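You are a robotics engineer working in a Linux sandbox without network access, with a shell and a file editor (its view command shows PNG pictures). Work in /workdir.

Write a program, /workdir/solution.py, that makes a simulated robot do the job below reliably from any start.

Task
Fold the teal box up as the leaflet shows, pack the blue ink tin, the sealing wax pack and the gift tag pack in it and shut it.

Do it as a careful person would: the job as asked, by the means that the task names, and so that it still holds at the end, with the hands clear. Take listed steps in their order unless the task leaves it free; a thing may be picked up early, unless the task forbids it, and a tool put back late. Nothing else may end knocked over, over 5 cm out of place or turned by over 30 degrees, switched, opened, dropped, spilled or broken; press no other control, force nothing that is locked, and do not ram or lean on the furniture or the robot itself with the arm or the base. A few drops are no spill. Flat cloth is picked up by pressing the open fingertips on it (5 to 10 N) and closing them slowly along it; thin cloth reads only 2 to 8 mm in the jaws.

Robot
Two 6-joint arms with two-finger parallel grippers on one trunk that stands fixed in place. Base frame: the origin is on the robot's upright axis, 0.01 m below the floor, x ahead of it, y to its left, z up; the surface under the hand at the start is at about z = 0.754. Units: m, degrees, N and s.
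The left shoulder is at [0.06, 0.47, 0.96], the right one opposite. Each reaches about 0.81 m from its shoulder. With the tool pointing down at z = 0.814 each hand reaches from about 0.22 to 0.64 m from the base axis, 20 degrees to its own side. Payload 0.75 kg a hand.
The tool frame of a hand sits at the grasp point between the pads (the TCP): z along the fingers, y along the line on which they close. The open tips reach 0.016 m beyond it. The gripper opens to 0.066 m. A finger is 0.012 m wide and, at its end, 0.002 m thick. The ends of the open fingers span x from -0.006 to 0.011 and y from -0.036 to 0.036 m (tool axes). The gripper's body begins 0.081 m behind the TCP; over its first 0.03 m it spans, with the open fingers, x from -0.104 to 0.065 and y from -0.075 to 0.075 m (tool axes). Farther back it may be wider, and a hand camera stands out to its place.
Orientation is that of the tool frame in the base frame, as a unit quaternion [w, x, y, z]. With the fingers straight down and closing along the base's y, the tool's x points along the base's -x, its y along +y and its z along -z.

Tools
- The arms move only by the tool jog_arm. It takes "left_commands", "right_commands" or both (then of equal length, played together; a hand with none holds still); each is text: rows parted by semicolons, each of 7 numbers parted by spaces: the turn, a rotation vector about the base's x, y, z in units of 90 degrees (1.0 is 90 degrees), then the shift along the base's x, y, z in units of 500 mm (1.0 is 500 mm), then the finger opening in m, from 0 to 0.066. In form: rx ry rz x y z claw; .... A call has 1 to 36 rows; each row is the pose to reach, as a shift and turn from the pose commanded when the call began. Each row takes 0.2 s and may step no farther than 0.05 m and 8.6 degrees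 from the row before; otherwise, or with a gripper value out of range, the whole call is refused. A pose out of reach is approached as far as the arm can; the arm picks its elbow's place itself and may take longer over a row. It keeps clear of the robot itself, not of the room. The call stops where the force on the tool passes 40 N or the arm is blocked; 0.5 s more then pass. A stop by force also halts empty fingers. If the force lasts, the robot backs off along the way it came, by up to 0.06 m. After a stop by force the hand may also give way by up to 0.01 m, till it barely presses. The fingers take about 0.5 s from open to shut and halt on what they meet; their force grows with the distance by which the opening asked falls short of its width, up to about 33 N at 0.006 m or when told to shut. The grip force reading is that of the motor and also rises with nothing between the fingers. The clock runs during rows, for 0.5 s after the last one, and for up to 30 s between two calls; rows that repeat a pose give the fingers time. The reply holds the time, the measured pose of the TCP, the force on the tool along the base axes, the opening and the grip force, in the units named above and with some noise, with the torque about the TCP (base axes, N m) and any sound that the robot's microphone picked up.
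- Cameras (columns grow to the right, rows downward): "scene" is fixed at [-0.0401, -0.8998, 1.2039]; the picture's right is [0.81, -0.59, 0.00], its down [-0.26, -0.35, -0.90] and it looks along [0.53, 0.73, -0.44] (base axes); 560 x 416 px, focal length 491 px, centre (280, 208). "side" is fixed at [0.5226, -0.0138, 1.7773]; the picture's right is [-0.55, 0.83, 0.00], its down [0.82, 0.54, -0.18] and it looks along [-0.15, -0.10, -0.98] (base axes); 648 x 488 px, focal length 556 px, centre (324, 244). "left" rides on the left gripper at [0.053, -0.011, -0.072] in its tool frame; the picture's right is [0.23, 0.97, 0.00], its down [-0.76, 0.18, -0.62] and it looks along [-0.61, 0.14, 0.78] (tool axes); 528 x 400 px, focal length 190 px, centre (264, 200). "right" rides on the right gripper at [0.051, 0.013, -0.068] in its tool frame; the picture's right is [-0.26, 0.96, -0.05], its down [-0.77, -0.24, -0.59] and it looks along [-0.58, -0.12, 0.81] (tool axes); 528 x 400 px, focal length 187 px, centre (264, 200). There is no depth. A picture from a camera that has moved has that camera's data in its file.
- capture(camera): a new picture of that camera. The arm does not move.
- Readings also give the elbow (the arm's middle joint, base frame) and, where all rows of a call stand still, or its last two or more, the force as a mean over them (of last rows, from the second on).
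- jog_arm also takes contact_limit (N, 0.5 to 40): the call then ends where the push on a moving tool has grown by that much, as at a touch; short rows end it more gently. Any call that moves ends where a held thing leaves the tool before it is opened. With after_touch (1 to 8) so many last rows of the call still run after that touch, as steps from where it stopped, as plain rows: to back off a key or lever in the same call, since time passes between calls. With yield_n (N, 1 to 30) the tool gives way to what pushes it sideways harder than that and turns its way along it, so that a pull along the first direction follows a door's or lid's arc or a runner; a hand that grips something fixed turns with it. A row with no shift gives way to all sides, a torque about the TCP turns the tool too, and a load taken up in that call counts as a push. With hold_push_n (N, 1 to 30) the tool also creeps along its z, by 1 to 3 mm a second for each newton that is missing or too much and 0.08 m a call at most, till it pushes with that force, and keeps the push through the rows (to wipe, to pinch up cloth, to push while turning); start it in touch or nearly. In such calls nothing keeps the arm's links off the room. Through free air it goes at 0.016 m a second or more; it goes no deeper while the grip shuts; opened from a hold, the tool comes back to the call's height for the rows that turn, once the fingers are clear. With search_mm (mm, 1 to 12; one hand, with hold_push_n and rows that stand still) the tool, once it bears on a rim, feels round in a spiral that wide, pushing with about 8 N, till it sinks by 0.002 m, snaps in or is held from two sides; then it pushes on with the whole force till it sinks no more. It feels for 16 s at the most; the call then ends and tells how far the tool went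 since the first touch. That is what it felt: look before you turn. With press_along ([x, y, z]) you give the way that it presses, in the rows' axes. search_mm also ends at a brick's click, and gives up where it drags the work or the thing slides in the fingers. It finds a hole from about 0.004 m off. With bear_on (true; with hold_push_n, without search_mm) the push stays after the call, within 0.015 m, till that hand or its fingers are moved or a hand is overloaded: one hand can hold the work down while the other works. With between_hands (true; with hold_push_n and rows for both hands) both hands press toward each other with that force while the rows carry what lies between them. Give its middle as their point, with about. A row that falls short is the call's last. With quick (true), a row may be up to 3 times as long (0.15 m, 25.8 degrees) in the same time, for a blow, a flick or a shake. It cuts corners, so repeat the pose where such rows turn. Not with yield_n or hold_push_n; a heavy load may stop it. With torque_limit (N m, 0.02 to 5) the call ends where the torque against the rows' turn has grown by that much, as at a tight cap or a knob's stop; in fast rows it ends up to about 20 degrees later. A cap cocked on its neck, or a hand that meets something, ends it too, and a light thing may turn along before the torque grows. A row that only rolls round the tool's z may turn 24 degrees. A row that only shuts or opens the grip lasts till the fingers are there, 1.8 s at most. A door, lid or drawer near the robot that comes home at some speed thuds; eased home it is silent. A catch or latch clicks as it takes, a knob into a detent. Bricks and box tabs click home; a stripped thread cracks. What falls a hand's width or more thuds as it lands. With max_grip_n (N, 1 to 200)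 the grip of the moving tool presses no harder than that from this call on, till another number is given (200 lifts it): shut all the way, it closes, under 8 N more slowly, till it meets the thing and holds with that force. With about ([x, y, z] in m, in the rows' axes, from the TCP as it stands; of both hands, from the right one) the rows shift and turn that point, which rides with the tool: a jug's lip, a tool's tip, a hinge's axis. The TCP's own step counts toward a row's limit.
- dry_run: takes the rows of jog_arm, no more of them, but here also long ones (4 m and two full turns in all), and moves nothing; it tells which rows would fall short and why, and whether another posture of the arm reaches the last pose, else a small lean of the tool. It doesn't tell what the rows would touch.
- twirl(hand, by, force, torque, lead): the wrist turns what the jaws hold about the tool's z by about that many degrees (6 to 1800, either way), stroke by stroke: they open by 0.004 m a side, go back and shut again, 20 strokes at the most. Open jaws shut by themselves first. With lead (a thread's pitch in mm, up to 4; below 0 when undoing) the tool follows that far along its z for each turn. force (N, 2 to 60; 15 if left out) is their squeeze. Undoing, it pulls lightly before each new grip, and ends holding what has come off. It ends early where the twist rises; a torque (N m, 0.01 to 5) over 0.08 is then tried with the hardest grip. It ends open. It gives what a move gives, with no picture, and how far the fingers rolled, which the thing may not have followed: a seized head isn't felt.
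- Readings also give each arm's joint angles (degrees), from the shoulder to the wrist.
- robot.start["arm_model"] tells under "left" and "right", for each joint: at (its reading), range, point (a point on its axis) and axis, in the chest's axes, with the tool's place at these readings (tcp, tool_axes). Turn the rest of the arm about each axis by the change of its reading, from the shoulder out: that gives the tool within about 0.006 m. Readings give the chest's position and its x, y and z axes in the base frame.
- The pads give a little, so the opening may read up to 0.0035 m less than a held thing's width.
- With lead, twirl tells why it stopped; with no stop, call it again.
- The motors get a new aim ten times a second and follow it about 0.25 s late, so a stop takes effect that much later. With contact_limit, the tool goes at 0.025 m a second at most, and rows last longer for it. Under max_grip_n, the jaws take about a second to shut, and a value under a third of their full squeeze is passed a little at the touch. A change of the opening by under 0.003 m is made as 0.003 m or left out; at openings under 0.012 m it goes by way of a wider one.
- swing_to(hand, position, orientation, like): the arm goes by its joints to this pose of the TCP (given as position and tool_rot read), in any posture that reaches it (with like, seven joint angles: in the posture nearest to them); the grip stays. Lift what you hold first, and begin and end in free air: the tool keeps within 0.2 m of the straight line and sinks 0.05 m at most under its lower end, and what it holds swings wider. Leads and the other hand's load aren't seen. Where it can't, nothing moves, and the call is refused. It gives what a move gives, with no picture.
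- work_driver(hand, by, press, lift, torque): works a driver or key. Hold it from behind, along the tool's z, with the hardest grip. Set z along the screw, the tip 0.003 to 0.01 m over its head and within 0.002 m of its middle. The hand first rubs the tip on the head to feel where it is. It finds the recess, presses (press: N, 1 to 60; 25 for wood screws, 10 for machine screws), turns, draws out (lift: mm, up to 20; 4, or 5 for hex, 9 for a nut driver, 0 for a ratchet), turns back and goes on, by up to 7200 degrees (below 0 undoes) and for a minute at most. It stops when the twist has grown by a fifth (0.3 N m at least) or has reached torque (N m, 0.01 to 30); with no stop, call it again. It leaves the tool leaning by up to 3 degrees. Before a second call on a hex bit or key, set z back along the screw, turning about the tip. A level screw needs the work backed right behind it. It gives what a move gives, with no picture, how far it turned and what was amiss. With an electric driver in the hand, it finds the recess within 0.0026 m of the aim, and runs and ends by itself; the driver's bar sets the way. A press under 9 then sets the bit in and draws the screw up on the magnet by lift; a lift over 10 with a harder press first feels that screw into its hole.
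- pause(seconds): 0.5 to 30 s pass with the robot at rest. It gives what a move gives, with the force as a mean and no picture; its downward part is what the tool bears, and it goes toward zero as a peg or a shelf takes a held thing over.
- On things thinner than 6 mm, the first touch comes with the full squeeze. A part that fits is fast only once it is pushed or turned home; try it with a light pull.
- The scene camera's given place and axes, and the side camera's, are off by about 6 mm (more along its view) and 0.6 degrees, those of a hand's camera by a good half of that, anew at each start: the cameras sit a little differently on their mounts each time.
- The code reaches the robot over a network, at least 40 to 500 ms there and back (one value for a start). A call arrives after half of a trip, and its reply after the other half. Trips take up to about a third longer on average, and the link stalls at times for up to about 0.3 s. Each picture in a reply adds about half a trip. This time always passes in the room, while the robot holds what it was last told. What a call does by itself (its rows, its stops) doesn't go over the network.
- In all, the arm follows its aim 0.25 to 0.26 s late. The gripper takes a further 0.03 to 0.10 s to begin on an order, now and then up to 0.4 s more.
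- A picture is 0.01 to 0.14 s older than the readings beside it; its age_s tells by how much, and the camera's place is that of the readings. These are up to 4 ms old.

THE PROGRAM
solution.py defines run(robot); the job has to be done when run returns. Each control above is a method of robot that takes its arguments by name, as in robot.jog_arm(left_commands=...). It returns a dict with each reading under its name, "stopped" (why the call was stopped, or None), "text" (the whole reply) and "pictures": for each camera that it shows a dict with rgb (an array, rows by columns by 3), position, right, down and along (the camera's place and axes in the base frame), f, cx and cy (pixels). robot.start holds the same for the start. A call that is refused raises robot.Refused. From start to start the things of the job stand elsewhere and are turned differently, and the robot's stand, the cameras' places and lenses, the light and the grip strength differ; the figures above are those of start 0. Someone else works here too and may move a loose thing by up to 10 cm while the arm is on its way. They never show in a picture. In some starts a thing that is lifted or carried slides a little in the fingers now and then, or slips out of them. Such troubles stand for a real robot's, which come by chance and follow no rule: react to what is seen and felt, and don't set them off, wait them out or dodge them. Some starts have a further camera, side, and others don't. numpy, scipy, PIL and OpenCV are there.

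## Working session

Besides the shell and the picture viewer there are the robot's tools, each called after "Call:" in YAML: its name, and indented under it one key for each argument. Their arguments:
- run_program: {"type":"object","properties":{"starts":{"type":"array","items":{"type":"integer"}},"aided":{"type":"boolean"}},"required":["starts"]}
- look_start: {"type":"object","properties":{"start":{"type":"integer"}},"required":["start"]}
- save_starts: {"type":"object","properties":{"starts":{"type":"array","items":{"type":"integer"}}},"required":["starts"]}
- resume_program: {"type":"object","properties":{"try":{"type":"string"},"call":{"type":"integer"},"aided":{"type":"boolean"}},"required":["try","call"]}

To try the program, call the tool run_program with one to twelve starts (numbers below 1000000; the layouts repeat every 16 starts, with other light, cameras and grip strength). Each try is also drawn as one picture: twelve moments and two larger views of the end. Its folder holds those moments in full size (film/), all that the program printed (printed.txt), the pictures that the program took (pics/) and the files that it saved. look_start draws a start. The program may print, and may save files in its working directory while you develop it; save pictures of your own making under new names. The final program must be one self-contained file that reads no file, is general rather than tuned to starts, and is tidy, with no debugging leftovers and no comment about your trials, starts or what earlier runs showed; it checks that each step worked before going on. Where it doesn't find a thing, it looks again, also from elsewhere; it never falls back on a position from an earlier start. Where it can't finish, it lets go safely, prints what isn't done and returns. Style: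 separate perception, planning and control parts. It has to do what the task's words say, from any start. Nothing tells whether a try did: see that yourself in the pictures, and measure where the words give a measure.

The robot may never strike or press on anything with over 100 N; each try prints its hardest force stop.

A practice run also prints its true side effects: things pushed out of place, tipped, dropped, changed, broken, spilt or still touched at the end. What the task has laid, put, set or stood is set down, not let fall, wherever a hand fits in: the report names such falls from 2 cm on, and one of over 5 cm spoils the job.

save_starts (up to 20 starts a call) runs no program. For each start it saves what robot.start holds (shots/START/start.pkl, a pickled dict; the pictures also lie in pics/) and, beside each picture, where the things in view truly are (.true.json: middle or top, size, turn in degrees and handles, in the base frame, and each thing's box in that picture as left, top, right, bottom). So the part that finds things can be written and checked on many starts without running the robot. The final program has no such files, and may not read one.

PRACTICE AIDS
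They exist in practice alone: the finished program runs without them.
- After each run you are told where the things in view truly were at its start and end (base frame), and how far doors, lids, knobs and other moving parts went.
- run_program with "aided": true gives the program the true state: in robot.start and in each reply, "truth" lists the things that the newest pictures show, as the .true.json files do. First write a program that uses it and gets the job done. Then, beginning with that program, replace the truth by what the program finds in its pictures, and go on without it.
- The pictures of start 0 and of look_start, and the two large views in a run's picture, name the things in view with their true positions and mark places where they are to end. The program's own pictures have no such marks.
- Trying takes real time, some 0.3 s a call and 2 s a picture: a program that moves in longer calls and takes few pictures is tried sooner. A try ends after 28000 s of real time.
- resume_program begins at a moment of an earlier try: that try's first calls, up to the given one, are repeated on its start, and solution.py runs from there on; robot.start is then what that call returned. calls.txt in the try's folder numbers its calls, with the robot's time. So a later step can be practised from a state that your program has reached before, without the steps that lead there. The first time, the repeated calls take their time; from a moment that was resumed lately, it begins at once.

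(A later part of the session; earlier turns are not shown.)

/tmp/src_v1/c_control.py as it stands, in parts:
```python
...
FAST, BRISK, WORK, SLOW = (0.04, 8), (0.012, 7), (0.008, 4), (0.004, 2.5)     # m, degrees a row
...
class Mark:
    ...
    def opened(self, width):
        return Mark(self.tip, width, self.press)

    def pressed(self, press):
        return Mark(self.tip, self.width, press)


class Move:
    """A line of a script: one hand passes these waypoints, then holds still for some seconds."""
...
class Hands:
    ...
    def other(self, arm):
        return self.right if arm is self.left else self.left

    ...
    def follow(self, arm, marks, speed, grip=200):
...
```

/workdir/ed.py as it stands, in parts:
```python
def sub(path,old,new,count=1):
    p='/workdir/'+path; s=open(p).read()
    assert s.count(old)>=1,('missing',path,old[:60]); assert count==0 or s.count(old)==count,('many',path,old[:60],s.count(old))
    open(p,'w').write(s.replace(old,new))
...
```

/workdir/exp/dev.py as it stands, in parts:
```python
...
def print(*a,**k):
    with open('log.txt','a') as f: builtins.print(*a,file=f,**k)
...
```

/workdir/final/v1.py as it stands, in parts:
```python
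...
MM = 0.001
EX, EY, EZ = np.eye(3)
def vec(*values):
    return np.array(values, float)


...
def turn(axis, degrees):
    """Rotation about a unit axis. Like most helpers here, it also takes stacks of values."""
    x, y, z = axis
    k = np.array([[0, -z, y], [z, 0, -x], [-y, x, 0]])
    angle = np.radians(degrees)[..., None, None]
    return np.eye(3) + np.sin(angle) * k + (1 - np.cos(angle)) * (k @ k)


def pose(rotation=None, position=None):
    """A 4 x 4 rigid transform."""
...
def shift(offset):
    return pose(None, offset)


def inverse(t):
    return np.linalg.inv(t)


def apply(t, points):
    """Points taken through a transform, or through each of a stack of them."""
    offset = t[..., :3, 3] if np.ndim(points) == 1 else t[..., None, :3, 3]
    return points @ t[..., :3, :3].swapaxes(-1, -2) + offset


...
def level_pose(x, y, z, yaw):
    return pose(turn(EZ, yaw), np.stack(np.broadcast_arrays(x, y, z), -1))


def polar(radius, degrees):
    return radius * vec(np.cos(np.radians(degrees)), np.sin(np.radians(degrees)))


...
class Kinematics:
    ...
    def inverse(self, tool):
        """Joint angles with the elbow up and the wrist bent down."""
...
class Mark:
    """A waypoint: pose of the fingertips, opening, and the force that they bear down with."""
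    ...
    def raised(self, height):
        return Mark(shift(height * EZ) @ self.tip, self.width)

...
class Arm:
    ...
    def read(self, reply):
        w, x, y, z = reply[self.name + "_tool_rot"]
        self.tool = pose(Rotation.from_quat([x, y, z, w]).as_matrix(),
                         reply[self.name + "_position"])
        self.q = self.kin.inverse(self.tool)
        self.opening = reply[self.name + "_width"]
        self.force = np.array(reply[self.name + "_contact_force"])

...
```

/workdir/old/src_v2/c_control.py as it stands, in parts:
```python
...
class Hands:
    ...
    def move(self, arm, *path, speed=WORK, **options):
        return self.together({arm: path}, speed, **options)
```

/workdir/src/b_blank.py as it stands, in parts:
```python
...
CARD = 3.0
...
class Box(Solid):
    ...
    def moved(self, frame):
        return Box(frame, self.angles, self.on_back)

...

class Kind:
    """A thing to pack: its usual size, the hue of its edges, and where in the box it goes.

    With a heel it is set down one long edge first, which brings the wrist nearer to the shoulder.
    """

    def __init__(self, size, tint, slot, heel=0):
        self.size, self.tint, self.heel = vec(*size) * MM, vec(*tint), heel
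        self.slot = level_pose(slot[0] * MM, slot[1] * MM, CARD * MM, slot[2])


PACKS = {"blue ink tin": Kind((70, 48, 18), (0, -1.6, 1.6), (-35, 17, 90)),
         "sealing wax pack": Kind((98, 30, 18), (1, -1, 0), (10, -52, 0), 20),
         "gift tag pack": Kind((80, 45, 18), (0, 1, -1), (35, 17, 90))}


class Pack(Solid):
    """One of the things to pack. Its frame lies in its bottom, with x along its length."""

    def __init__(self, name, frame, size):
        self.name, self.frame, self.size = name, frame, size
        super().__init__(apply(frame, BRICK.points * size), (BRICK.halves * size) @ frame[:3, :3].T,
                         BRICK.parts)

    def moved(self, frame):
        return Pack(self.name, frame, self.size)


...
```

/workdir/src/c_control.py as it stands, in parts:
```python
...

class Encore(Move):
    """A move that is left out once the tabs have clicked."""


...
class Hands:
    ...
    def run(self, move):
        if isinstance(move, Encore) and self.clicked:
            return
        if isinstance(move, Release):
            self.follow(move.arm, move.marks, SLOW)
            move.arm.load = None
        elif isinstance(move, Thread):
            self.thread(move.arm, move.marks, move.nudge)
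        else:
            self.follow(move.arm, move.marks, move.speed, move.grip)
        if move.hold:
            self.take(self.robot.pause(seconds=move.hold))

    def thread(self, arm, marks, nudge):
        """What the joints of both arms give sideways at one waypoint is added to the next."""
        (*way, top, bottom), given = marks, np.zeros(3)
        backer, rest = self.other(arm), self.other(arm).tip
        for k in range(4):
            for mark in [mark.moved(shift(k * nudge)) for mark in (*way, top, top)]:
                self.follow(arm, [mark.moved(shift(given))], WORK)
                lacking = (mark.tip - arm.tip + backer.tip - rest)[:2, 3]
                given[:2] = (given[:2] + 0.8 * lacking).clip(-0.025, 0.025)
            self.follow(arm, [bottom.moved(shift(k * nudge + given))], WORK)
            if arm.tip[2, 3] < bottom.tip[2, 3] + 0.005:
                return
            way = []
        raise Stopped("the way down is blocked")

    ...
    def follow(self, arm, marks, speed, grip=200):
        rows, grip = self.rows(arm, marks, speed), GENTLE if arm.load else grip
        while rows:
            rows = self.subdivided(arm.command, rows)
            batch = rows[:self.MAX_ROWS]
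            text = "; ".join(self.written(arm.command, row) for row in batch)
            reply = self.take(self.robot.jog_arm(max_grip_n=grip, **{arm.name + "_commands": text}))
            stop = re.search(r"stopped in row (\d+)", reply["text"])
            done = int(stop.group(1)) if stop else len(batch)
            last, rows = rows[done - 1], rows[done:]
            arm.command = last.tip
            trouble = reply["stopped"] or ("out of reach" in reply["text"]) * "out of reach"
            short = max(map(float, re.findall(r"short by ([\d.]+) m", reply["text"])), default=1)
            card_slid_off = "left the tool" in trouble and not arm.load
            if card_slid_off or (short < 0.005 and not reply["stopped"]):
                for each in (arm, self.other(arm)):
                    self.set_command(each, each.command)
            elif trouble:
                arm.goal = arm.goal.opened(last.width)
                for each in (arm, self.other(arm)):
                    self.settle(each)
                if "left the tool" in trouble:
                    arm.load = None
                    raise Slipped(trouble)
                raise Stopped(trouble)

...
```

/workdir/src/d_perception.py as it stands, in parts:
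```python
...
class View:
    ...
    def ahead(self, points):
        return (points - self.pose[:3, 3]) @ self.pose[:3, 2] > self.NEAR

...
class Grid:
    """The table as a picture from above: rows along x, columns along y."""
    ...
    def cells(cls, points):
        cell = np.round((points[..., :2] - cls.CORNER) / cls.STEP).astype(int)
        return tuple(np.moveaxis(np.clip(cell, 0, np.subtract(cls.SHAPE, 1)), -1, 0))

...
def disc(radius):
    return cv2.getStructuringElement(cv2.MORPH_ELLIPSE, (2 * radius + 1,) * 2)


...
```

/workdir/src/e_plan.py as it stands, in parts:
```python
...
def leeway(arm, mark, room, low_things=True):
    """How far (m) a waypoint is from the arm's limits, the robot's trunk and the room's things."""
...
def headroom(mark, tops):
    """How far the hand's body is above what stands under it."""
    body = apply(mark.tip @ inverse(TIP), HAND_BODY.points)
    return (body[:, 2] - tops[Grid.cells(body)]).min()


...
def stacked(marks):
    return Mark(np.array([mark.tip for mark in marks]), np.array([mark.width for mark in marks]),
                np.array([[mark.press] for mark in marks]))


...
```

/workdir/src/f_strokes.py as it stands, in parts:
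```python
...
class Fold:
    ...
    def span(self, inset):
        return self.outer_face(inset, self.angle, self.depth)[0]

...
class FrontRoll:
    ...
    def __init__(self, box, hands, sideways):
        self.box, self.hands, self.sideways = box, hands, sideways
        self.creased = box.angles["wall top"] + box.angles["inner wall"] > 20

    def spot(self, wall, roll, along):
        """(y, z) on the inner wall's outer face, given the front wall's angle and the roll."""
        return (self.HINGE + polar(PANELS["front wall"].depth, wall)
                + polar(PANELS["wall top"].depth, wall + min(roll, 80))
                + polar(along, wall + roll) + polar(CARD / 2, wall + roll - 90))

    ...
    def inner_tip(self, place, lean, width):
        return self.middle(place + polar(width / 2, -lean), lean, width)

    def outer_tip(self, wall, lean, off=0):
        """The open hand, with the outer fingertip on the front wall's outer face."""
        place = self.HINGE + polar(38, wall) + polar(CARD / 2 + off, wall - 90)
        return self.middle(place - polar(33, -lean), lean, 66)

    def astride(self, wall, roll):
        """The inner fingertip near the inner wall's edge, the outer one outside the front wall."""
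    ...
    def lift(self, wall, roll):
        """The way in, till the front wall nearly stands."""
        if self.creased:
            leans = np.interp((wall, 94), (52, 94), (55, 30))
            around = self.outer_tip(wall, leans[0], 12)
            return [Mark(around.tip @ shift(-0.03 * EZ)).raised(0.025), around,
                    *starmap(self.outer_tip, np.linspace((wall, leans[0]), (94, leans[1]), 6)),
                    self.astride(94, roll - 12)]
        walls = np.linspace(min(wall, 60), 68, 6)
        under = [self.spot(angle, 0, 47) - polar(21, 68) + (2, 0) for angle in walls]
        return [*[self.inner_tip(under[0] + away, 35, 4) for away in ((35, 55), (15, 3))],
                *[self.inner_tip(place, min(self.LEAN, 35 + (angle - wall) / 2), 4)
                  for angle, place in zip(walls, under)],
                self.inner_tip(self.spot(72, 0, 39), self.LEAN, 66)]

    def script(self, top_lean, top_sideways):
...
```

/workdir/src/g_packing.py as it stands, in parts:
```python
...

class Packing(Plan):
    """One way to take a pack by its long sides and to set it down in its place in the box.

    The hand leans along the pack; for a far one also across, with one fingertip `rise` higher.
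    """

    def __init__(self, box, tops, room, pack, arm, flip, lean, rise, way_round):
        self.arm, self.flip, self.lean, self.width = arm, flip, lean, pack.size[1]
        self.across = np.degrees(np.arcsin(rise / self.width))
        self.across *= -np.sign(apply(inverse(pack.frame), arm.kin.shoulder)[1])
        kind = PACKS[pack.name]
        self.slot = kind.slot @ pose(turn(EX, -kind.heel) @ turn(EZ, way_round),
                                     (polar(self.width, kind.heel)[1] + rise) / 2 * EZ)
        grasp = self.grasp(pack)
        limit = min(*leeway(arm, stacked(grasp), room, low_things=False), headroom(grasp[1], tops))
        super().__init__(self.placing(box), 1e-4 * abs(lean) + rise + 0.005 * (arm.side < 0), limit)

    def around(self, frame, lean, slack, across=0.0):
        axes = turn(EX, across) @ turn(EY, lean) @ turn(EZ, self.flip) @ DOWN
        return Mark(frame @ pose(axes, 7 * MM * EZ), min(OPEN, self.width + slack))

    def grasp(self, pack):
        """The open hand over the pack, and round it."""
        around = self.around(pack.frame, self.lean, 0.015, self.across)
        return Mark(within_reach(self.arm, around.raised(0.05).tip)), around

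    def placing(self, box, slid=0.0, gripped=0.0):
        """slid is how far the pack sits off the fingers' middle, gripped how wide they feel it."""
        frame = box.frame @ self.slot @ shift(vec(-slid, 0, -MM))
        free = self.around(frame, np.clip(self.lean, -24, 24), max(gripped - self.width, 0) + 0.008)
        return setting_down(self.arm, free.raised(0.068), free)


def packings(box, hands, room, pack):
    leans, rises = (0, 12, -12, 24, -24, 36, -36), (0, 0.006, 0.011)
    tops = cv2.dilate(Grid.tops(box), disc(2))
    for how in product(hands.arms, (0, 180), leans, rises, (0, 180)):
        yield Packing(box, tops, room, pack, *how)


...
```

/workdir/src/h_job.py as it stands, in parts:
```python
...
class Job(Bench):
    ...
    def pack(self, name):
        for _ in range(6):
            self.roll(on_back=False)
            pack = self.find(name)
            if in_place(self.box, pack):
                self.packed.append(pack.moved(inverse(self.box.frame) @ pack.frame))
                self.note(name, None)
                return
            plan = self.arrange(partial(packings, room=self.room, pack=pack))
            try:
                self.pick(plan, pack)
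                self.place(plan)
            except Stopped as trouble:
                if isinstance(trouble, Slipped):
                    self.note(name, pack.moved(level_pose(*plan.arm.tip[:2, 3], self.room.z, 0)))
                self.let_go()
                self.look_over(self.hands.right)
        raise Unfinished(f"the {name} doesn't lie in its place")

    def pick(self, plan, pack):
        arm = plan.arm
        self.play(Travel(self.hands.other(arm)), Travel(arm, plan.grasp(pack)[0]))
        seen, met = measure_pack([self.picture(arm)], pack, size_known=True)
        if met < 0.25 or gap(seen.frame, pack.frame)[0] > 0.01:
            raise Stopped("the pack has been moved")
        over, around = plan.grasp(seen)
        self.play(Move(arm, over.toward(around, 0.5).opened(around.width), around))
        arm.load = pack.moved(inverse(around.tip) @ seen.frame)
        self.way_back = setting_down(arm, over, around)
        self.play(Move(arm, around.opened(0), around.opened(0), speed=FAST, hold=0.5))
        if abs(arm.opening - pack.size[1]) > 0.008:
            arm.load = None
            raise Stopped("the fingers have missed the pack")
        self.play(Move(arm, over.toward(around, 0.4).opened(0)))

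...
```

```bash
cd /workdir && sed -n '/def astride/,/def script/p' /tmp/src_v1/f_strokes.py; for s in 78 82 85; do echo $s; W=130 ./seg 083 $s 'lock the' | grep -A9 FORCED | cut -c1-130; done; grep -h -o '\[[lr][0-9]* -\?[0-9]*\] *[0-9]* pack met' runs/0[78]*/log.txt | python3 -c "
import sys,re,collections
c=collections.Counter((int(re.search(r'\d+',l).group())//2)%3 for l in sys.stdin); print(c)"
```

```text
    def astride(self, wall, roll, slack=0):
        """The inner fingertip near the inner wall's edge, the outer one outside the front wall."""
        inner, outward = self.spot(wall, roll, 42), polar(1, wall - 90)
        lean = np.clip(135 - 0.55 * (wall + roll), 4, self.LEAN)
        loose = max(0, 95 - roll)
        if self.creased and roll > 55:      # only the outer finger can raise the wall then
            lean, loose = min(lean, 78 - 0.7 * wall), 0
        across = ((self.HINGE - inner) @ outward + CARD / 2) / (polar(1, -lean) @ outward)
        width = min(66, across + slack + loose)
        return self.inner_tip(inner - polar(slack / 2, -lean), lean, width)

    def rolled(self, roll):
        wall = np.interp(roll, (0, 50, 95, 128, 152), (94, 93, 87, 86, 88))
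        return self.astride(wall, roll).pressed(4 * np.sin(np.radians(roll)))

    def lift(self, wall, roll):
        """The way in, till the front wall nearly stands."""
        if self.creased:
            around = self.astride(wall, roll, 18)
            return [Mark(around.tip @ shift(-0.04 * EZ)), around,
                    *[self.astride(angle, roll - 12) for angle in np.linspace(wall, 94, 6)]]
        walls = np.linspace(min(wall, 60), 68, 6)
        under = [self.spot(angle, 0, 47) - polar(21, 68) + (2, 0) for angle in walls]
        return [*[self.inner_tip(under[0] + away, 35, 4) for away in ((35, 55), (15, 3))],
                *[self.inner_tip(place, min(self.LEAN, 35 + (angle - wall) / 2), 4)
                  for angle, place in zip(walls, under)],
                self.inner_tip(self.spot(72, 0, 39), self.LEAN, 66)]

    def script(self, top_lean, top_sideways):
78
 FORCED STOP 13
 370 met 0.74 moved 2 -4 0 err 5 0 -0.3 FW 90/90 WT 91/70 IW 91/109
 [l27 16] 373 glimpse 0.85 moved -1 0 0 err 4 0 -0.3 WT 90/70 IW 90/109
 376 IW=109 | box -5 0 0 | r e -1 -1 0 w10 g0 F -1 -1 24
 ! 377 stopped in row 22 (left hand): the held thing left the tool
 380 IW=91 WT=78 | box -4 0 0 | l e 7 3 4 w17 g0 F -5 9 2
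 382 IW=109 WT=71 | box -5 0 1 | l e 7 -3 3 w9 g0 F 12 -19 -7
 384 WT=70 | box -5 0 1 | l e 0 1 1 w34 g0 F -2 8 17
 386 | box -5 0 1 | l e 0 1 2 w35 g0 F -4 7 -2
 388 | box -4 -1 1 | l e 3 0 0 w8 g0 F -4 11 1
82
 FORCED STOP 9
 348 met 0.43 moved -3 7 3 err 0 20 -0.3 FW 92/50 WT 90/56 IW 90/17
 353 met 0.83 moved -3 -16 2 err -1 -2 -0.5 FW 52/50 WT 51/56 IW 19/17
 [l27 5] 356 glimpse 0.74 moved -1 1 0 err -2 -1 -0.3
 359 IW=17 WT=56 NFE=84 FW=50 NS=85 FS=87 FFE=85 | box 1 2 0 | r e -1 0 -1 w10 g0 F 0 1 22
 361 NFE=87 IW=36 WT=67 FW=72 BW=3 FS=86 FFE=87 | box 1 3 0 tilt 3 | l e 3 7 -18 w60 g0 F -3 11 -11
 363 IW=38 WT=69 BW=0 | box 0 3 0 | l e 2 4 -1 w59 g0 F 1 -1 12
 365 IW=41 WT=72 NS=89 FS=89 | box 0 3 0 | l e 2 3 3 w57 g0 F -1 1 12
 367 NFE=89 IW=54 WT=64 FFE=89 | box 0 3 0 | l e 3 0 7 w55 g0 F -2 5 12
 369 IW=96 WT=28 FW=78 | box 0 3 0 | l e 3 -3 8 w49 g0 F -3 9 9
85
 FORCED STOP 13
 363 met 0.76 moved -2 -1 0 err 1 3 0.3 FW 90/90 WT 90/70 IW 90/109
 [l31 25] 366 glimpse 0.54 moved -1 -1 0 err 1 2 0.2 WT 90/70 IW 90/109
 369 WT=70 | box -1 -2 0 | r e 0 0 -1 w10 g0 F 0 -2 25
 ! 370 stopped in row 22 (left hand): the held thing left the tool
 373 IW=90 WT=78 FS=89 | box -1 -3 -1 | l e 8 2 5 w17 g0 F -3 9 4
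 375 IW=109 WT=71 | box -3 -2 0 | l e 6 -3 5 w9 g0 F 12 -19 -6
 377 IW=104 WT=75 | box -3 -2 0 | l e 0 2 -1 w34 g0 F -4 7 18
 379 | box -3 -2 0 | l e 0 1 0 w35 g0 F 1 -4 -2
 381 IW=103 WT=78 | box -2 -3 0 | l e 1 -1 5 w8 g0 F 1 0 0
Counter({0: 139, 1: 13, 2: 10})
```

```bash
cd /workdir && W=130 ./seg 083 82 'lock the' | grep -A32 FORCED | tail -24 | cut -c1-110; grep -l "lock the front" runs/0[67]*/log.txt | while read f; do python3 - $f <<'E'
import sys,re
t=open(sys.argv[1]).read(); s=[x for x in t.split('== ') if x.startswith('lock the')]
if s:
    m=[(a,b,c) for a,b,c in re.findall(r'\d+ met [^\n]*FW -?\d+/(-?\d+) WT -?\d+/(-?\d+) IW -?\d+/(-?\d+)',s[0])]
    if any(int(a)<80 for a,b,c in m): print(sys.argv[1][5:-8],[' '.join(x) for i,x in enumerate(m) if i==0 or x!=m[i-1]])
E
done
```

```text
 369 IW=96 WT=28 FW=78 | box 0 3 0 | l e 3 -3 8 w49 g0 F -3 9 9
 371 IW=110 FW=80 WT=15 | box 0 3 0 | l e 4 -6 10 w47 g0 F -2 7 7
 ! 372 stopped in row 5 (left hand): the held thing left the tool
 375 IW=101 FW=87 WT=50 | box 0 3 0 | l e 1 -1 1 w35 g0 F 2 -1 16
 377 | box 0 3 0 | l e 1 -1 1 w35 g0 F 2 -1 -4
 379 FW=90 IW=110 WT=70 | box 0 3 0 | l e 2 -1 0 w8 g0 F -2 8 2
 382 WT=68 | box -2 5 -1 | l e 0 -1 -3 w12 g0 F 8 -14 -9
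 384 IW=98 FW=89 | box -2 5 -1 | l e -1 -4 5 w22 g0 F -3 11 4
 386 NFE=90 FW=90 IW=111 WT=69 FFE=90 | box -1 5 -1 | l e 0 1 4 w9 g0 F -8 17 9
 389 | box -1 5 -1 | l e -1 -2 1 w11 g0 F 6 -14 -4
 391 IW=109 WT=71 | box -1 5 -1 | l e 0 2 3 w9 g0 F -7 16 9
 393 BW=-1 | box 1 3 0 tilt 1 | r e -3 2 -1 w10 g0 F -1 0 -4
 395 IW=108 WT=72 | box 1 2 0 tilt 2 | r e 0 0 0 w0 g0 F -8 -8 1
 397 IW=107 WT=74 | box 1 2 0 tilt 2 | r e -1 0 -2 w0 g0 F 2 0 27
 399 IW=100 WT=80 | box 1 2 0 tilt 1 | r e -2 0 -2 w0 g0 F 3 3 30
 ! 400 heard: click, click
 401 IW=94 WT=87 | box 1 2 0 | l e 1 -1 2 w9 g0 F -1 4 14
 403 IW=91 WT=90 | box 1 3 0 | l e 0 -1 -1 w9 g0 F 1 1 12
 405 BW=0 | box 1 3 0 | l e 0 -1 -1 w9 g0 F 0 1 11
 406 | box 1 3 0 | l e 0 -1 -1 w9 g0 F 0 1 11
 407 | box 1 3 0 | l e 0 -1 -1 w9 g0 F 0 1 11
 408 | box 1 3 0 | l e 0 -1 -1 w9 g0 F 0 1 11
 409 | box 1 3 0 | l e 0 -1 -1 w9 g0 F 0 1 11
 410 | box 1 3 0 | l e 0 -1 -1 w9 g0 F 0 1 11
068_start11 ['51 57 38', '51 29 62', '51 13 40']
068_start3 ['50 57 38', '50 57 42', '50 57 46', '50 57 49', '50 57 52', '89 75 96']
071_start5 ['50 35 46', '52 36 46']
072_start5 ['50 32 48', '50 53 47', '57 63 116', '58 58 122']
074_start21 ['52 39 70', '90 85 94']
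```

```bash
cd /workdir && for f in runs/07[6-9]*/log.txt runs/08*/log.txt; do awk -v F=$f '/^== /{s=$0; sub(/:.*/,"",s)} /stopped/ && !/left the tool/ {print substr(F,6,11), s, $0}' $f; done | cut -c1-200; for s in 66 67 70 75; do echo $s; grep -n -i "force\|stop" runs/081_start$s/calls.txt | grep -v "left the" | cut -c1-200 | head -5; done; head -c 600 runs/081_start75/calls.txt
```

```text
076_start32 == shut the lid    ! 801 stopped in row 25 (right hand): the force on the tool passed its limit at 40 N 
076_start32 == shut the lid    ! 831 stopped in row 25 (right hand): the force on the tool passed its limit at 40 N 
076_start32 == shut the lid    ! 847 stopped in row 27 (right hand): the force on the tool passed its limit at 40 N 
076_start32 == shut the lid    ! 877 stopped in row 26 (right hand): the force on the tool passed its limit at 40 N 
076_start32 == shut the lid    ! 893 stopped in row 27 (right hand): the force on the tool passed its limit at 40 N 
076_start32 == shut the lid    ! 923 stopped in row 25 (right hand): the force on the tool passed its limit at 40 N 
076_start32 == shut the lid    ! 939 stopped in row 27 (right hand): the force on the tool passed its limit at 40 N 
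076_start33 == start the front wall    ! 301 stopped in row 18 (left hand): the force on the tool passed its limit at 46 N 
076_start33 == start the front wall    ! 318 stopped in row 19 (left hand): the force on the tool passed its limit at 45 N 
076_start33 == start the front wall    ! 344 stopped in row 19 (left hand): the force on the tool passed its limit at 45 N 
076_start33 == start the front wall    ! 361 stopped in row 18 (left hand): the force on the tool passed its limit at 46 N 
076_start35 == shut the lid    ! 781 stopped in row 24 (right hand): the force on the tool passed its limit at 40 N 
076_start35 == shut the lid    ! 834 stopped in row 27 (right hand): the force on the tool passed its limit at 40 N 
076_start37 == shut the lid    ! 748 stopped in row 23 (right hand): the force on the tool passed its limit at 40 N 
076_start37 == shut the lid    ! 764 stopped in row 25 (right hand): the force on the tool passed its limit at 40 N 
076_start37 == shut the lid    ! 780 stopped in row 27 (right hand): the force on the tool passed its limit at 40 N 
076_start37 == shut the lid    ! 810 stopped in row 27 (right hand): the force on the tool passed its limit at 40 N 
076_start39 == fold the sides up    ! 94 stopped in row 12 (right hand): the force on the tool passed its limit at 40 N 
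076_start40 == shut the lid    ! 827 stopped in row 27 (right hand): the force on the tool passed its limit at 40 N 
076_start40 == shut the lid    ! 862 stopped in row 27 (right hand): the force on the tool passed its limit at 40 N 
076_start40 == shut the lid    ! 896 stopped in row 27 (right hand): the force on the tool passed its limit at 40 N 
076_start40 == shut the lid    ! 930 stopped in row 27 (right hand): the force on the tool passed its limit at 40 N 
076_start40 == shut the lid    ! 964 stopped in row 27 (right hand): the force on the tool passed its limit at 40 N 
076_start42 == fold the sides up    ! 132 stopped in row 11 (right hand): the force on the tool passed its limit at 40 N 
076_start42 == fold the lid's flap    ! 574 stopped in row 10 (right hand): the force on the tool passed its limit at 42 N 
076_start42 == fold the back wall up    ! 640 stopped in row 5 (right hand): the force on the tool passed its limit at 43 N 
076_start43 == shut the lid    ! 895 stopped in row 20 (right hand): the force on the tool passed its limit at 43 N 
076_start43 == shut the lid    ! 911 stopped in row 20 (right hand): the force on the tool passed its limit at 40 N 
076_start43 == shut the lid    ! 941 stopped in row 20 (right hand): the force on the tool passed its limit at 40 N 
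076_start43 == shut the lid    ! 957 stopped in row 20 (right hand): the force on the tool passed its limit at 40 N 
076_start43 == shut the lid    ! 987 stopped in row 20 (right hand): the force on the tool passed its limit at 40 N 
076_start43 == shut the lid    ! 1017 stopped in row 20 (right hand): the force on the tool passed its limit at 40 N 
076_start46 == fold the lid's wings    ! 467 stopped in row 5 (right hand): the force on the tool passed its limit at 40 N 
076_start46 == shut the lid    ! 793 stopped in row 27 (right hand): the force on the tool passed its limit at 40 N 
076_start46 == shut the lid    ! 809 stopped in row 27 (right hand): the force on the tool passed its limit at 40 N 
076_start47 == fold the sides up    ! 128 stopped in row 10 (right hand): the force on the tool passed its limit at 40 N 
076_start47 == shut the lid    ! 833 stopped in row 21 (right hand): the force on the tool passed its limit at 40 N 
076_start47 == shut the lid    ! 849 stopped in row 23 (right hand): the force on the tool passed its limit at 40 N 
076_start47 == shut the lid    ! 865 stopped in row 24 (right hand): the force on the tool passed its limit at 40 N 
076_start47 == shut the lid    ! 895 stopped in row 25 (right hand): the force on the tool passed its limit at 40 N 
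076_start47 == shut the lid    ! 911 stopped in row 27 (right hand): the force on the tool passed its limit at 40 N 
080_start49 == fold the lid's wings    ! 493 stopped in row 4 (right hand): the force on the tool passed its limit at 40 N 
080_start60 == fold the lid's flap    ! 597 stopped in row 12 (right hand): the force on the tool passed its limit at 44 N 
083_start84 == fold the sides up    ! 95 stopped in row 13 (right hand): the force on the tool passed its limit at 47 N 
083_start86 == fold the lid's wings    ! 542 stopped in row 12 (right hand): the force on the tool passed its limit at 40 N 
66
67
70
75
1 0.8 s swing_to
2 1.7 s swing_to
3 3.7 s jog_arm
4 6.3 s jog_arm
5 10.5 s jog_arm
6 10.6 s capture
7 12.7 s jog_arm
8 12.8 s capture
9 14.6 s jog_arm
10 14.7 s capture
11 17.9 s jog_arm
12 18.0 s capture
13 20.5 s jog_arm
14 20.6 s capture
15 23.9 s jog_arm
16 24.0 s capture
17 25.9 s jog_arm
18 26.0 s capture
19 33.9 s jog_arm
20 34.9 s jog_arm
21 35.0 s capture
22 38.5 s jog_arm
23 38.6 s capture
24 41.2 s jog_arm
25 41.3 s capture
26 45.4 s jog_arm
27 47.4 s jog_arm
28 47.5 s capture
29 49.6 s jog_arm
30 49.7 s capture
31 51.8 s jog_arm
32 51.9 s capture
33 55.4 s jog_arm
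34 55.5 s capture
```

```bash
cd /workdir; python3 - <<'E'
L=[l.split() for l in open('runs/081_start75/calls.txt')]
s=''; last=0
for l in L:
    n,t,k=int(l[0]),float(l[1]),l[3]
    if 360<=n<=470: s+=' %s%s%.0f'%('%d:'%n if n%10==0 else '',{'jog_arm':'j','capture':'C','swing_to':'S','pause':'P'}[k],t-last)
    last=t
print(s)
E
W=130 ./seg 083 91 'lock the' | cut -c1-110 | head -36; cat tmp/un.py | head -30
```

```text
 360:j2 j4 j2 j1 j2 j1 j1 j2 j2 P2 370:j1 P3 j1 P3 j2 j2 P2 j1 P3 j1 380:P3 j2 P4 j3 j2 j5 j2 C0 j2 C0 390:j6 C0 j4 j4 C0 j2 C0 j2 C0 j2 400:C0 j7 j3 j2 j2 j2 j3 j4 C0 j2 410:S1 C0 j6 C0 j4 j2 j5 j3 j2 j2 420:j1 j2 j1 j2 j2 P3 j3 j2 j2 P3 430:j1 j2 j3 j2 j1 j1 j1 j1 j2 j2 440:P2 j1 P3 j1 P3 j2 j2 P2 j1 P2 450:j1 P3 j2 P4 j3 j3 j4 j2 C0 j2 460:C0 j5 C0 j3 j2 j2 j4 j4 C0 j2 470:S1
== lock the front wall: [l27 8 -> 335 -180 -10] [r16 25] 393 glimpse 0.89 moved 1 -1 0 err 0 0 0.2
 395 FS=89 FFE=84 FBE=90 FW=26 WT=1 NFE=84 NBE=92 NS=88 | box 1 -1 0 | r e -1 -1 -3 w2 g0 F 0 0 2
 397 | box -23 36 -4 | r e 0 -1 -2 w2 g0 F -5 -5 1
 399 | box -21 38 -5 | r e 0 1 0 w30 g0 F 0 0 -3
 404 met 0.72 moved 2 0 1 err -1 0 0.3
 [l27 9] 406 glimpse 0.68 moved 0 0 1 err -1 0 1.2
 409 | box 1 0 0 | r e 0 -1 -1 w10 g0 F 0 -1 21
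 411 IW=5 WT=6 NFE=86 FW=67 FS=86 NS=86 FFE=86 | box 2 0 0 | l e 2 1 -1 w66 g0 F 7 -6 -5
 413 NFE=94 WT=84 IW=13 FW=89 NS=88 FS=88 FFE=94 | box 2 0 0 | l e 6 3 1 w58 g0 F -3 7 4
 415 NFE=90 WT=97 IW=15 NS=90 FS=90 FFE=90 | box 2 0 0 | l e 4 1 0 w50 g0 F -3 8 5
 417 IW=26 | box 2 0 0 | l e 4 0 2 w42 g0 F -4 8 6
 ! 418 stopped in row 4 (left hand): the held thing left the tool
 421 IW=40 | box 2 0 0 | l e 3 0 3 w35 g0 F -3 8 6
 ! 422 stopped in row 2 (left hand): the held thing left the tool
 425 IW=54 | box 2 0 0 | l e 2 0 2 w28 g0 F -5 10 5
 427 IW=58 | box 2 0 0 | l e 2 1 1 w32 g0 F 4 -6 17
 429 | box 2 0 0 | l e 1 0 3 w33 g0 F -3 7 -2
 431 IW=110 WT=70 NS=88 | box 2 0 0 | l e 2 -1 3 w9 g0 F -2 7 6
 434 IW=109 | box 1 1 -1 | l e 0 -3 0 w12 g0 F 8 -16 -5
 436 IW=103 WT=76 | box 1 1 -1 | l e 4 1 3 w22 g0 F -5 12 4
 438 WT=77 | box 1 1 -1 | l e 4 1 3 w8 g0 F -1 4 3
 441 | box 0 1 -1 | l e 2 -2 0 w12 g0 F 9 -15 -6
 443 | box -1 2 -1 | l e 1 3 1 w9 g0 F -6 14 6
 445 IW=101 WT=80 BW=-1 | box 0 1 -1 tilt 2 | r e -3 2 0 w10 g0 F 0 1 -4
 447 | box 0 1 0 tilt 2 | r e 0 0 -1 w0 g0 F -7 -7 1
 ! 448 heard: click, click
 449 | box 0 1 0 tilt 2 | r e -1 -1 -2 w0 g0 F 6 6 29
 450 | box 0 1 0 tilt 2 | r e -1 -1 -2 w0 g0 F 6 6 29
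 452 IW=92 WT=89 | box 0 1 0 tilt 1 | l e 1 1 0 w9 g0 F 0 2 12
 454 IW=89 WT=91 NS=89 | box 0 1 0 tilt 1 | l e 1 2 0 w9 g0 F 2 -2 10
 456 | box 0 2 0 tilt 1 | l e 0 2 -2 w9 g0 F 4 -6 10
 457 | box 0 2 0 tilt 1 | l e 0 2 -2 w9 g0 F 4 -6 10
 458 | box 0 2 0 tilt 1 | l e 0 2 -2 w9 g0 F 4 -6 10
 459 | box 0 2 0 tilt 1 | l e 0 2 -2 w9 g0 F 4 -6 10
 460 | box -1 2 0 tilt 1 | l e 0 2 -2 w9 g0 F 4 -6 10
 461 | box -1 2 0 tilt 1 | l e 0 2 -2 w9 g0 F 4 -6 10
from lib import *
def unaided(run):
    i=int(run.split('start')[1]); st=pickle.load(open(f'shots/{i}/start.pkl','rb'))
    fs=sorted(glob.glob(f'runs/{run}/pics/*.png'),key=lambda f:int(f.split('/')[-1].split('_')[0])); fs=[f for f in fs if '/000_' not in f]
    eyes={h:Eye(Arm(h,st),st['pictures'][h]) for h in('left','right')}
    def view(k):
        f=fs[k-1]; p=json.load(open(f[:-3]+'json')); p['rgb']=np.array(Image.open(f).convert('RGB')); return eyes[f[:-4].split('_')[-1]].view(p)
    views=[view(k) for k in range(1,22)]
    rough=spot_box([View(p) for p in st['pictures'].values()],Box(shift(.745*EZ)))
    box,met=calibrate(list(eyes.values()),views,rough); return eyes,view,box,Room(views,box)
if __name__=='__main__':
    eyes,view,box,room=unaided('081_start75')
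    box=box.folded({n:88 for n in box.angles if n.endswith(('side','ear'))}).moved(level_pose(.35,-.185,room.z,-7))
    sprung=[dict(zip(FRONT,(w,*r))) for w in range(24,70,5) for r in((50,60),(33,70),(45,30),(40,0),(20,0),(0,0))]
    ims=[]
    for ks in((91,92),(94,95)):
        vs=[view(k) for k in ks]
        for _ in range(2): box,met=track(vs,box,sprung)
        print(ks,met,box.frame[:2,3],bearing(box.frame[:2,0]),{n:round(a) for n,a in box.angles.items()})
        ims+=[overlay(v,box) for v in vs+[view(ks[1]+1)]]
    sheet(ims,3)
```

```bash
cd /workdir && python3 - <<'E'
L=[l.split() for l in open('runs/081_start75/calls.txt')]
s=''; last=0
for l in L:
    n,t,k=int(l[0]),float(l[1]),l[3]
    if 290<=n<=360: s+=' %s%s%.1f'%('%d:'%n if n%10==0 else '',{'jog_arm':'j','capture':'C','swing_to':'S','pause':'P'}[k],t-last)
    last=t
print(s)
L=[l.split() for l in open('runs/083_start91/calls.txt')]
s=''
for l in L:
    n,t,k=int(l[0]),float(l[1]),l[3]
    if 404<=n<=456 and k!='capture': s+=' %s%s%.1f'%('%d:'%n,{'jog_arm':'j','capture':'C','swing_to':'S','pause':'P'}[k],t-last)
    last=t
print(s)
E
```

```text
 290:C0.1 j2.1 C0.1 j7.3 j3.2 C0.1 j2.8 j3.0 j2.2 j3.3 300:j4.1 S0.8 C0.1 j2.1 C0.1 j6.4 C0.1 j3.9 j2.6 j6.2 310:j5.0 j1.4 j2.0 S0.8 S0.8 j2.0 j1.6 S0.8 S0.9 j1.6 320:j1.0 j1.5 j1.8 P2.6 j2.0 j0.9 S1.4 S1.3 j2.8 j2.6 330:j4.5 j3.6 j3.0 C0.1 j1.9 C0.1 j6.7 j3.8 C0.1 j3.8 340:j2.5 j4.2 j3.5 j1.5 j1.0 j1.4 j1.1 j2.1 j1.0 j1.9 350:j1.9 S0.8 S0.9 j0.8 P2.6 j2.6 j6.0 j1.9 P2.6 j1.3 360:j2.5
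 405:j5.9 407:j3.9 408:j2.4 410:j5.7 412:j5.1 414:j2.0 416:j1.5 418:j1.9 419:S0.8 420:S0.9 422:j1.8 423:S0.8 424:S0.9 426:j1.6 428:j1.0 430:j2.4 432:j2.1 433:P2.6 435:j1.9 437:j1.4 439:j2.0 440:P2.6 442:j1.3 444:j2.5 446:j3.5 448:j2.1 451:j1.6 453:j1.4 455:j1.4
```

```bash
cd /workdir && cp -r src /tmp/src_083 && ./py - <<'E'
from ed import *
f='src/f_strokes.py'
sub(f,'''box.angles["inner wall"] > 20''','''box.angles["inner wall"] > 62''')
sub(f,'''        if self.creased and roll > 55:      # only the outer finger can raise the wall then''','''        if self.creased:      # only the outer finger can raise the wall then''')
span(f,'''            leans = np.interp((wall, 94), (52, 94), (55, 30))''','''    def script(self, top_lean''','''            lean = np.interp(wall, (52, 94), (55, self.LEAN))
            around = self.outer_tip(wall, lean, 12)
            return [Mark(around.tip @ shift(-0.03 * EZ)).raised(0.025), around,
                    *starmap(self.outer_tip, np.linspace((wall, lean), (94, self.LEAN), 6)),
                    self.astride(94, roll - 12)]
        walls = np.linspace(min(wall, 60), 68, 6)
        under = [self.spot(angle, roll, 47) - polar(21, 68) + (2, 0) for angle in walls]
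        return [*[self.inner_tip(under[0] + away, 35, 4) for away in ((35, 55), (15, 3))],
                *[self.inner_tip(place, min(self.LEAN, 35 + (angle - wall) / 2), 4)
                  for angle, place in zip(walls, under)],
                self.inner_tip(self.spot(72, roll, 39), self.LEAN, 66)]

''')
E
cat ed.py; sed -n '/def lift/,/^def front_rolls/p' src/f_strokes.py
```

```text
def sub(path,old,new,count=1):
    p='/workdir/'+path; s=open(p).read()
    assert s.count(old)>=1,('missing',path,old[:60]); assert count==0 or s.count(old)==count,('many',path,old[:60],s.count(old))
    open(p,'w').write(s.replace(old,new))
def span(path,a,b,new):
    p='/workdir/'+path; s=open(p).read(); i=s.index(a); j=len(s) if b is None else s.index(b,i)
    open(p,'w').write(s[:i]+new+s[j:])
    def lift(self, wall, roll):
        """The way in, till the front wall nearly stands."""
        if self.creased:
            lean = np.interp(wall, (52, 94), (55, self.LEAN))
            around = self.outer_tip(wall, lean, 12)
            return [Mark(around.tip @ shift(-0.03 * EZ)).raised(0.025), around,
                    *starmap(self.outer_tip, np.linspace((wall, lean), (94, self.LEAN), 6)),
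                    self.astride(94, roll - 12)]
        walls = np.linspace(min(wall, 60), 68, 6)
        under = [self.spot(angle, roll, 47) - polar(21, 68) + (2, 0) for angle in walls]
        return [*[self.inner_tip(under[0] + away, 35, 4) for away in ((35, 55), (15, 3))],
                *[self.inner_tip(place, min(self.LEAN, 35 + (angle - wall) / 2), 4)
                  for angle, place in zip(walls, under)],
                self.inner_tip(self.spot(72, roll, 39), self.LEAN, 66)]

    def script(self, top_lean, top_sideways):
        (left, right), angles = self.hands.arms, self.box.angles
        roll = angles["wall top"] + angles["inner wall"]
        held = pin(self.box, right, 0, -25, -90, -28, 10, 22)
        first, *lift = self.lift(angles["front wall"], roll)
        bend = map(self.rolled, np.linspace(roll, max(roll + 10, 100), 11))
        wide, low = self.middle((66, CARD), 4, 34), self.middle((78.2, 7), 3, 0)
        back, ahead = self.middle((79, 6), -2, 0), self.middle((80.5, 9), 10, 0)
        prise = [Move(left, back.opened(0.01), back), Move(left, ahead, speed=SLOW, hold=2)]
        work_in = [Encore(left, low.opened(0.013), ahead.opened(0.013), ahead, ahead),
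                   Encore(left, back, speed=SLOW, hold=1),
                   *[Encore(left, low.pressed(8), grip=grip, hold=2) for grip in (9, 5)]]
        ready, over, top = (stance(self.box, (66, y, z), -90, top_lean, sideways=top_sideways)
                            for y, z in ((0, 90), (76, 80), (76, 58)))
        return [Travel(left, first), *held.begin, Move(left, *lift), Move(left, *bend),
                *[Move(left, self.rolled(angle - 7), self.rolled(angle))
                  for angle in (114, 128, 141, 152) if angle > roll + 10],
                Move(left, wide, wide.pressed(12)), Move(left, wide.pressed(3)), *prise,
                Move(left, ahead.opened(0.022), back.opened(0.022)), *prise, Move(left, low),
                held.release, Move(right, ready, over, speed=BRISK),
                Move(right, top, top.pressed(25)), Encore(right, top.pressed(29)),
                *[Move(left, low.pressed(8), grip=grip) for grip in (13, 9, 6)], *work_in * 2,
                Move(left, low.opened(0.025), speed=SLOW, hold=3),
                Move(right, top, over, ready, speed=BRISK),
                Move(left, low.opened(0.06), low.opened(0.06).raised(0.07), speed=BRISK)]


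def front_rolls(box, hands):
```

```bash
cd /workdir && ./py - <<'E'
from ed import *
f='src/f_strokes.py'
sub(f,'''        prise = [Move(left, back.opened(0.01), back), Move(left, ahead, speed=SLOW, hold=2)]''','''        prise = [Wriggle(left, back.opened(0.01), back), Wriggle(left, ahead, speed=SLOW, hold=2)]''')
span(f,'''                Move(left, wide, wide.pressed(12)), Move(left, wide.pressed(3)), *prise,''','''                Move(left, low.opened(0.025), speed=SLOW, hold=3),''','''                Wriggle(left, wide, wide.pressed(12)), Move(left, wide.pressed(3)), *prise,
                Wriggle(left, ahead.opened(0.022), back.opened(0.022)), *prise, Wriggle(left, low),
                held.release, Move(right, ready, over, speed=BRISK),
                Wriggle(right, top, top.pressed(25)), Encore(right, top.pressed(29)),
                *[Wriggle(left, low.pressed(8), grip=grip) for grip in (13, 9, 6)], *work_in * 2,
''')
f='src/c_control.py'
sub(f,'''class Encore(Move):
    """A move that is left out once the tabs have clicked."""''','''class Wriggle(Move):
    """A short move that works card into place; if it meets too much force, the next one follows."""


class Encore(Wriggle):
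    """One that is left out once the tabs have clicked."""''')
sub(f,'''            self.thread(move.arm, move.marks, move.nudge)
        else:''','''            self.thread(move.arm, move.marks, move.nudge)
        elif isinstance(move, Wriggle):
            self.wriggle(move)
        else:''')
sub(f,'''    def thread(self, arm, marks, nudge):''','''    def wriggle(self, move):
        backer = self.other(move.arm)
        hold = backer.goal
        try:
            self.follow(move.arm, move.marks, move.speed, move.grip)
        except Stopped:
            self.follow(backer, [hold.pressed(min(hold.press, 20))], WORK)

    def thread(self, arm, marks, nudge):''')
sub(f,'''            trouble = reply["stopped"] or ("out of reach" in reply["text"]) * "out of reach"
''','''            trouble = reply["stopped"] or ("out of reach" in reply["text"]) * "out of reach"
            if arm.load and arm.opening < 0.01:
                trouble = "the pack has left the tool"
''')
f='src/b_blank.py'
span(f,'class Kind:','class Pack(Solid)','''class Kind:
    """A thing to pack: its usual size, the hue of its edges, and where in the box it goes.

    Within its bay (ranges of x and y) it is clear of the other packs' slots and the lid's wings.
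    With a heel it is set down one long edge first, which brings the wrist nearer to the shoulder.
    """

    def __init__(self, size, tint, slot, bay, heel=0):
        self.size, self.tint, self.heel = vec(*size) * MM, vec(*tint), heel
        self.slot = level_pose(slot[0] * MM, slot[1] * MM, CARD * MM, slot[2])
        self.bay = np.transpose([*bay, (-10, 32)]) * MM


PACKS = {"blue ink tin": Kind((70, 48, 18), (0, -1.6, 1.6), (-35, 17, 90), ((-80, 1), (-33, 72))),
         "sealing wax pack": Kind((98, 30, 18), (1, -1, 0), (10, -52, 0), ((-80, 80), (-84, -26)),
                                  heel=20),
         "gift tag pack": Kind((80, 45, 18), (0, 1, -1), (35, 17, 90), ((-80, 80), (-84, 80)))}


''')
f='src/g_packing.py'
span(f,'class Packing(Plan):','    def around(self','''class Packing(Plan):
    """One way to take a pack by its long sides and to set it down in its place in the box.

    The hand leans along the pack, and across it so that the fingertip on the pack's +y side is
    `rise` higher. That brings a far pack into reach, or keeps a finger above the tray's rim.
    """

    OVER_RIM = 0.011

    def __init__(self, box, tops, room, pack, arm, flip, lean, rise, way_round):
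        self.arm, self.flip, self.lean, self.width = arm, flip, lean, pack.size[1]
        self.across, self.pack = np.degrees(np.arcsin(rise / self.width)), pack
        kind = PACKS[pack.name]
        self.slot = kind.slot @ pose(turn(EX, -kind.heel) @ turn(EZ, way_round),
                                     (polar(self.width, kind.heel)[1] + abs(rise)) / 2 * EZ)
        grasp, script = self.grasp(pack), self.placing(box)
        limit = headroom(grasp[1], tops)
        cost = 1e-4 * abs(lean) + abs(rise) + 0.005 * (arm.side < 0)
        if in_box(box, pack):
            script.append(Move(arm, *grasp))
        else:
            limit = min(limit, *leeway(arm, stacked(grasp), room, low_things=False))
            cost += 0.035 * self.rim_risk(room, rise)
        super().__init__(script, cost, limit)

    def rim_risk(self, room, rise):
        """How likely a finger is to take the tray's rim along with the pack, from 0 to 1."""
        low = [side for side in (1, -1) if side * rise < self.OVER_RIM]
        places = apply(self.pack.frame, np.outer(low, EY) * self.width / 2)
        return np.interp(np.abs(room.to_tray[Grid.cells(places)]).min(), (0.018, 0.03), (1, 0))

''')
span(f,'def packings(',None,'''def packings(box, hands, room, pack, seen_with):
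    """seen_with is the box as it stood when the pack was seen; a pack in it has gone along."""
    if in_box(seen_with, pack):
        pack = pack.moved(box.frame @ inverse(seen_with.frame) @ pack.frame)
    leans, rises = (0, 12, -12, 24, -24, 36, -36), vec(0, 0.5, -0.5, 1, -1) * Packing.OVER_RIM
    tops = cv2.dilate(Grid.tops(box), disc(2))
    for how in product(hands.arms, (0, 180), leans, rises, (0, 180)):
        yield Packing(box, tops, room, pack, *how)


def in_box(box, pack):
    return (np.abs(inverse(box.frame) @ pack.frame)[:2, 3] < (0.094, 0.08)).all()


def in_place(box, pack):
    low, high = PACKS[pack.name].bay
    points = apply(inverse(box.frame), pack.points)
    return ((low < points) & (points < high)).all()
''')
f='src/h_job.py'
sub(f,'''partial(packings, room=self.room, pack=pack))''','''partial(packings, room=self.room, pack=pack, seen_with=self.box))''')
sub(f,'''self.pick(plan, pack)''','''self.pick(plan)''')
sub(f,'''    def pick(self, plan, pack):
        arm = plan.arm
''','''    def pick(self, plan):
        arm, pack = plan.arm, plan.pack
''')
E
sed -n '/^PANELS/,/^class Box/p' src/b_blank.py | head -40; grep -n "flap\|wing" src/b_blank.py; cat tmp/ro.py
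```

```text
PANELS = make_panels()
NAMES = list(PANELS)
FRONT, BACK = ("front wall", "wall top", "inner wall"), ("back wall", "lid", "lid flap")
TAB = np.array([(35, 191.8), (68, 191.8), (65, 194.8), (38, 194.8)])
SLOT = np.array([(33.7, 72.6), (69.2, 72.6), (69.2, 77), (33.7, 77)])


class Sheet:
    """The flat blank as points along its edges, and as a map of the panels (1 px = 1 mm)."""

    ORIGIN = vec(160, 340)

    def __init__(self):
        pieces = [(k, panel.outline) for k, panel in enumerate(PANELS.values())]
        pieces += [(NAMES.index(name), (outline * (s, 1))[::s])
                   for name, outline in (("inner wall", TAB), ("floor", SLOT)) for s in (1, -1)]
        self.map = np.full((550, 320), 255, np.uint8)
        for k, outline in pieces:
            cv2.fillConvexPoly(self.map, np.int32(np.round(outline + self.ORIGIN)), k)
        rows = [(piece, k, *middle, *half) for piece, (k, outline) in enumerate(pieces)
                for a, b in zip(outline, np.roll(outline, -1, 0)) for middle, half in cut(a, b, 7)]
        rows = np.array(rows * 2)
        count = len(rows) // 2
        self.parts = [np.flatnonzero(rows[:, 0] == piece) for piece in range(len(pieces))]
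        self.panel = rows[:, 1].astype(int)
        self.points = np.c_[rows[:, 2:4], np.repeat([0, CARD], count)] * MM
        self.halves = np.c_[rows[:, 4:6], np.zeros(2 * count)] * MM
        outward = np.cross(self.halves, EZ)
        self.outward = outward / np.linalg.norm(outward, axis=1, keepdims=True)
        self.lower_cut = np.flatnonzero(self.at(self.points + 2 * MM * self.outward)[:count] == 255)
        self.upper_cut = self.lower_cut + count

    def at(self, points):
        """Which panel lies at these flat coordinates (m)."""
        cell = np.clip(np.round(points[..., :2] / MM + self.ORIGIN), 0, (319, 549)).astype(int)
        return self.map[cell[..., 1], cell[..., 0]]


SHEET = Sheet()

40:        "lid flap": Panel("lid", (0, -288.2), -90, 43.8, both_halves([(73, -332), (83, -288.2)])),
44:    wing = np.array([(89.3, -280), (133.5, -263), (133.5, -190), (129, -179), (120, -164),
49:        panels[side + " wing"] = Panel("lid", (89.3 * s, -222), heading, 44.2, (wing * (s, 1))[::s])
58:FRONT, BACK = ("front wall", "wall top", "inner wall"), ("back wall", "lid", "lid flap")
162:    Within its bay (ranges of x and y) it is clear of the other packs' slots and the lid's wings.
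from lib import *
import time
for s in [48,49,50,52,53,54,55,57,58,59,60,61]:
    J=state(f'080_start{s}',8); out=[]
    def arr(plans,label):
        P=list(plans(J.box,J.hands)); p,m,l=choose(P,J.room,displacements(J.box,J.room)); o='%s %s%d %s'%(label,p.arm.name[0],P.index(p),why(p,J.room,m).split(' (')[0])
        if not np.allclose(m,np.eye(4)):
            S=list(slides(J.box,J.hands,m)); q,_,ll=choose(S,J.room); J.box=J.box.moved(m@J.box.frame); o+=' -> %.0f %.0f %.0f [%s%d %.0f]'%(*(J.box.frame[:2,3]*1000),bearing(J.box.frame[:2,0]),q.arm.name[0],S.index(q),ll*1000)
        out.append(o); return p
    b=J.box; J.box=b.folded(dict(zip(FRONT,(52,38,63)))); arr(front_rolls,'retry'); J.box=b
    arr(partial(rolls,on_back=True),'roll'); J.box=J.box.folded({'back wall':43}).lying(True)
    for n,a in(('far wing',0),('far wing',60),('near wing',0),('near wing',60),('lid flap',0),('lid flap',30)):
        J.box=J.box.folded({n:a}); p=arr(partial(folds,name=n,last=161 if 'wing' in n else 98),n[0]+str(a)); J.box=J.box.folded({n:92 if 'wing' in n else 45})
    arr(partial(rolls,on_back=False),'stand')
    print(s,' | '.join(out))
```

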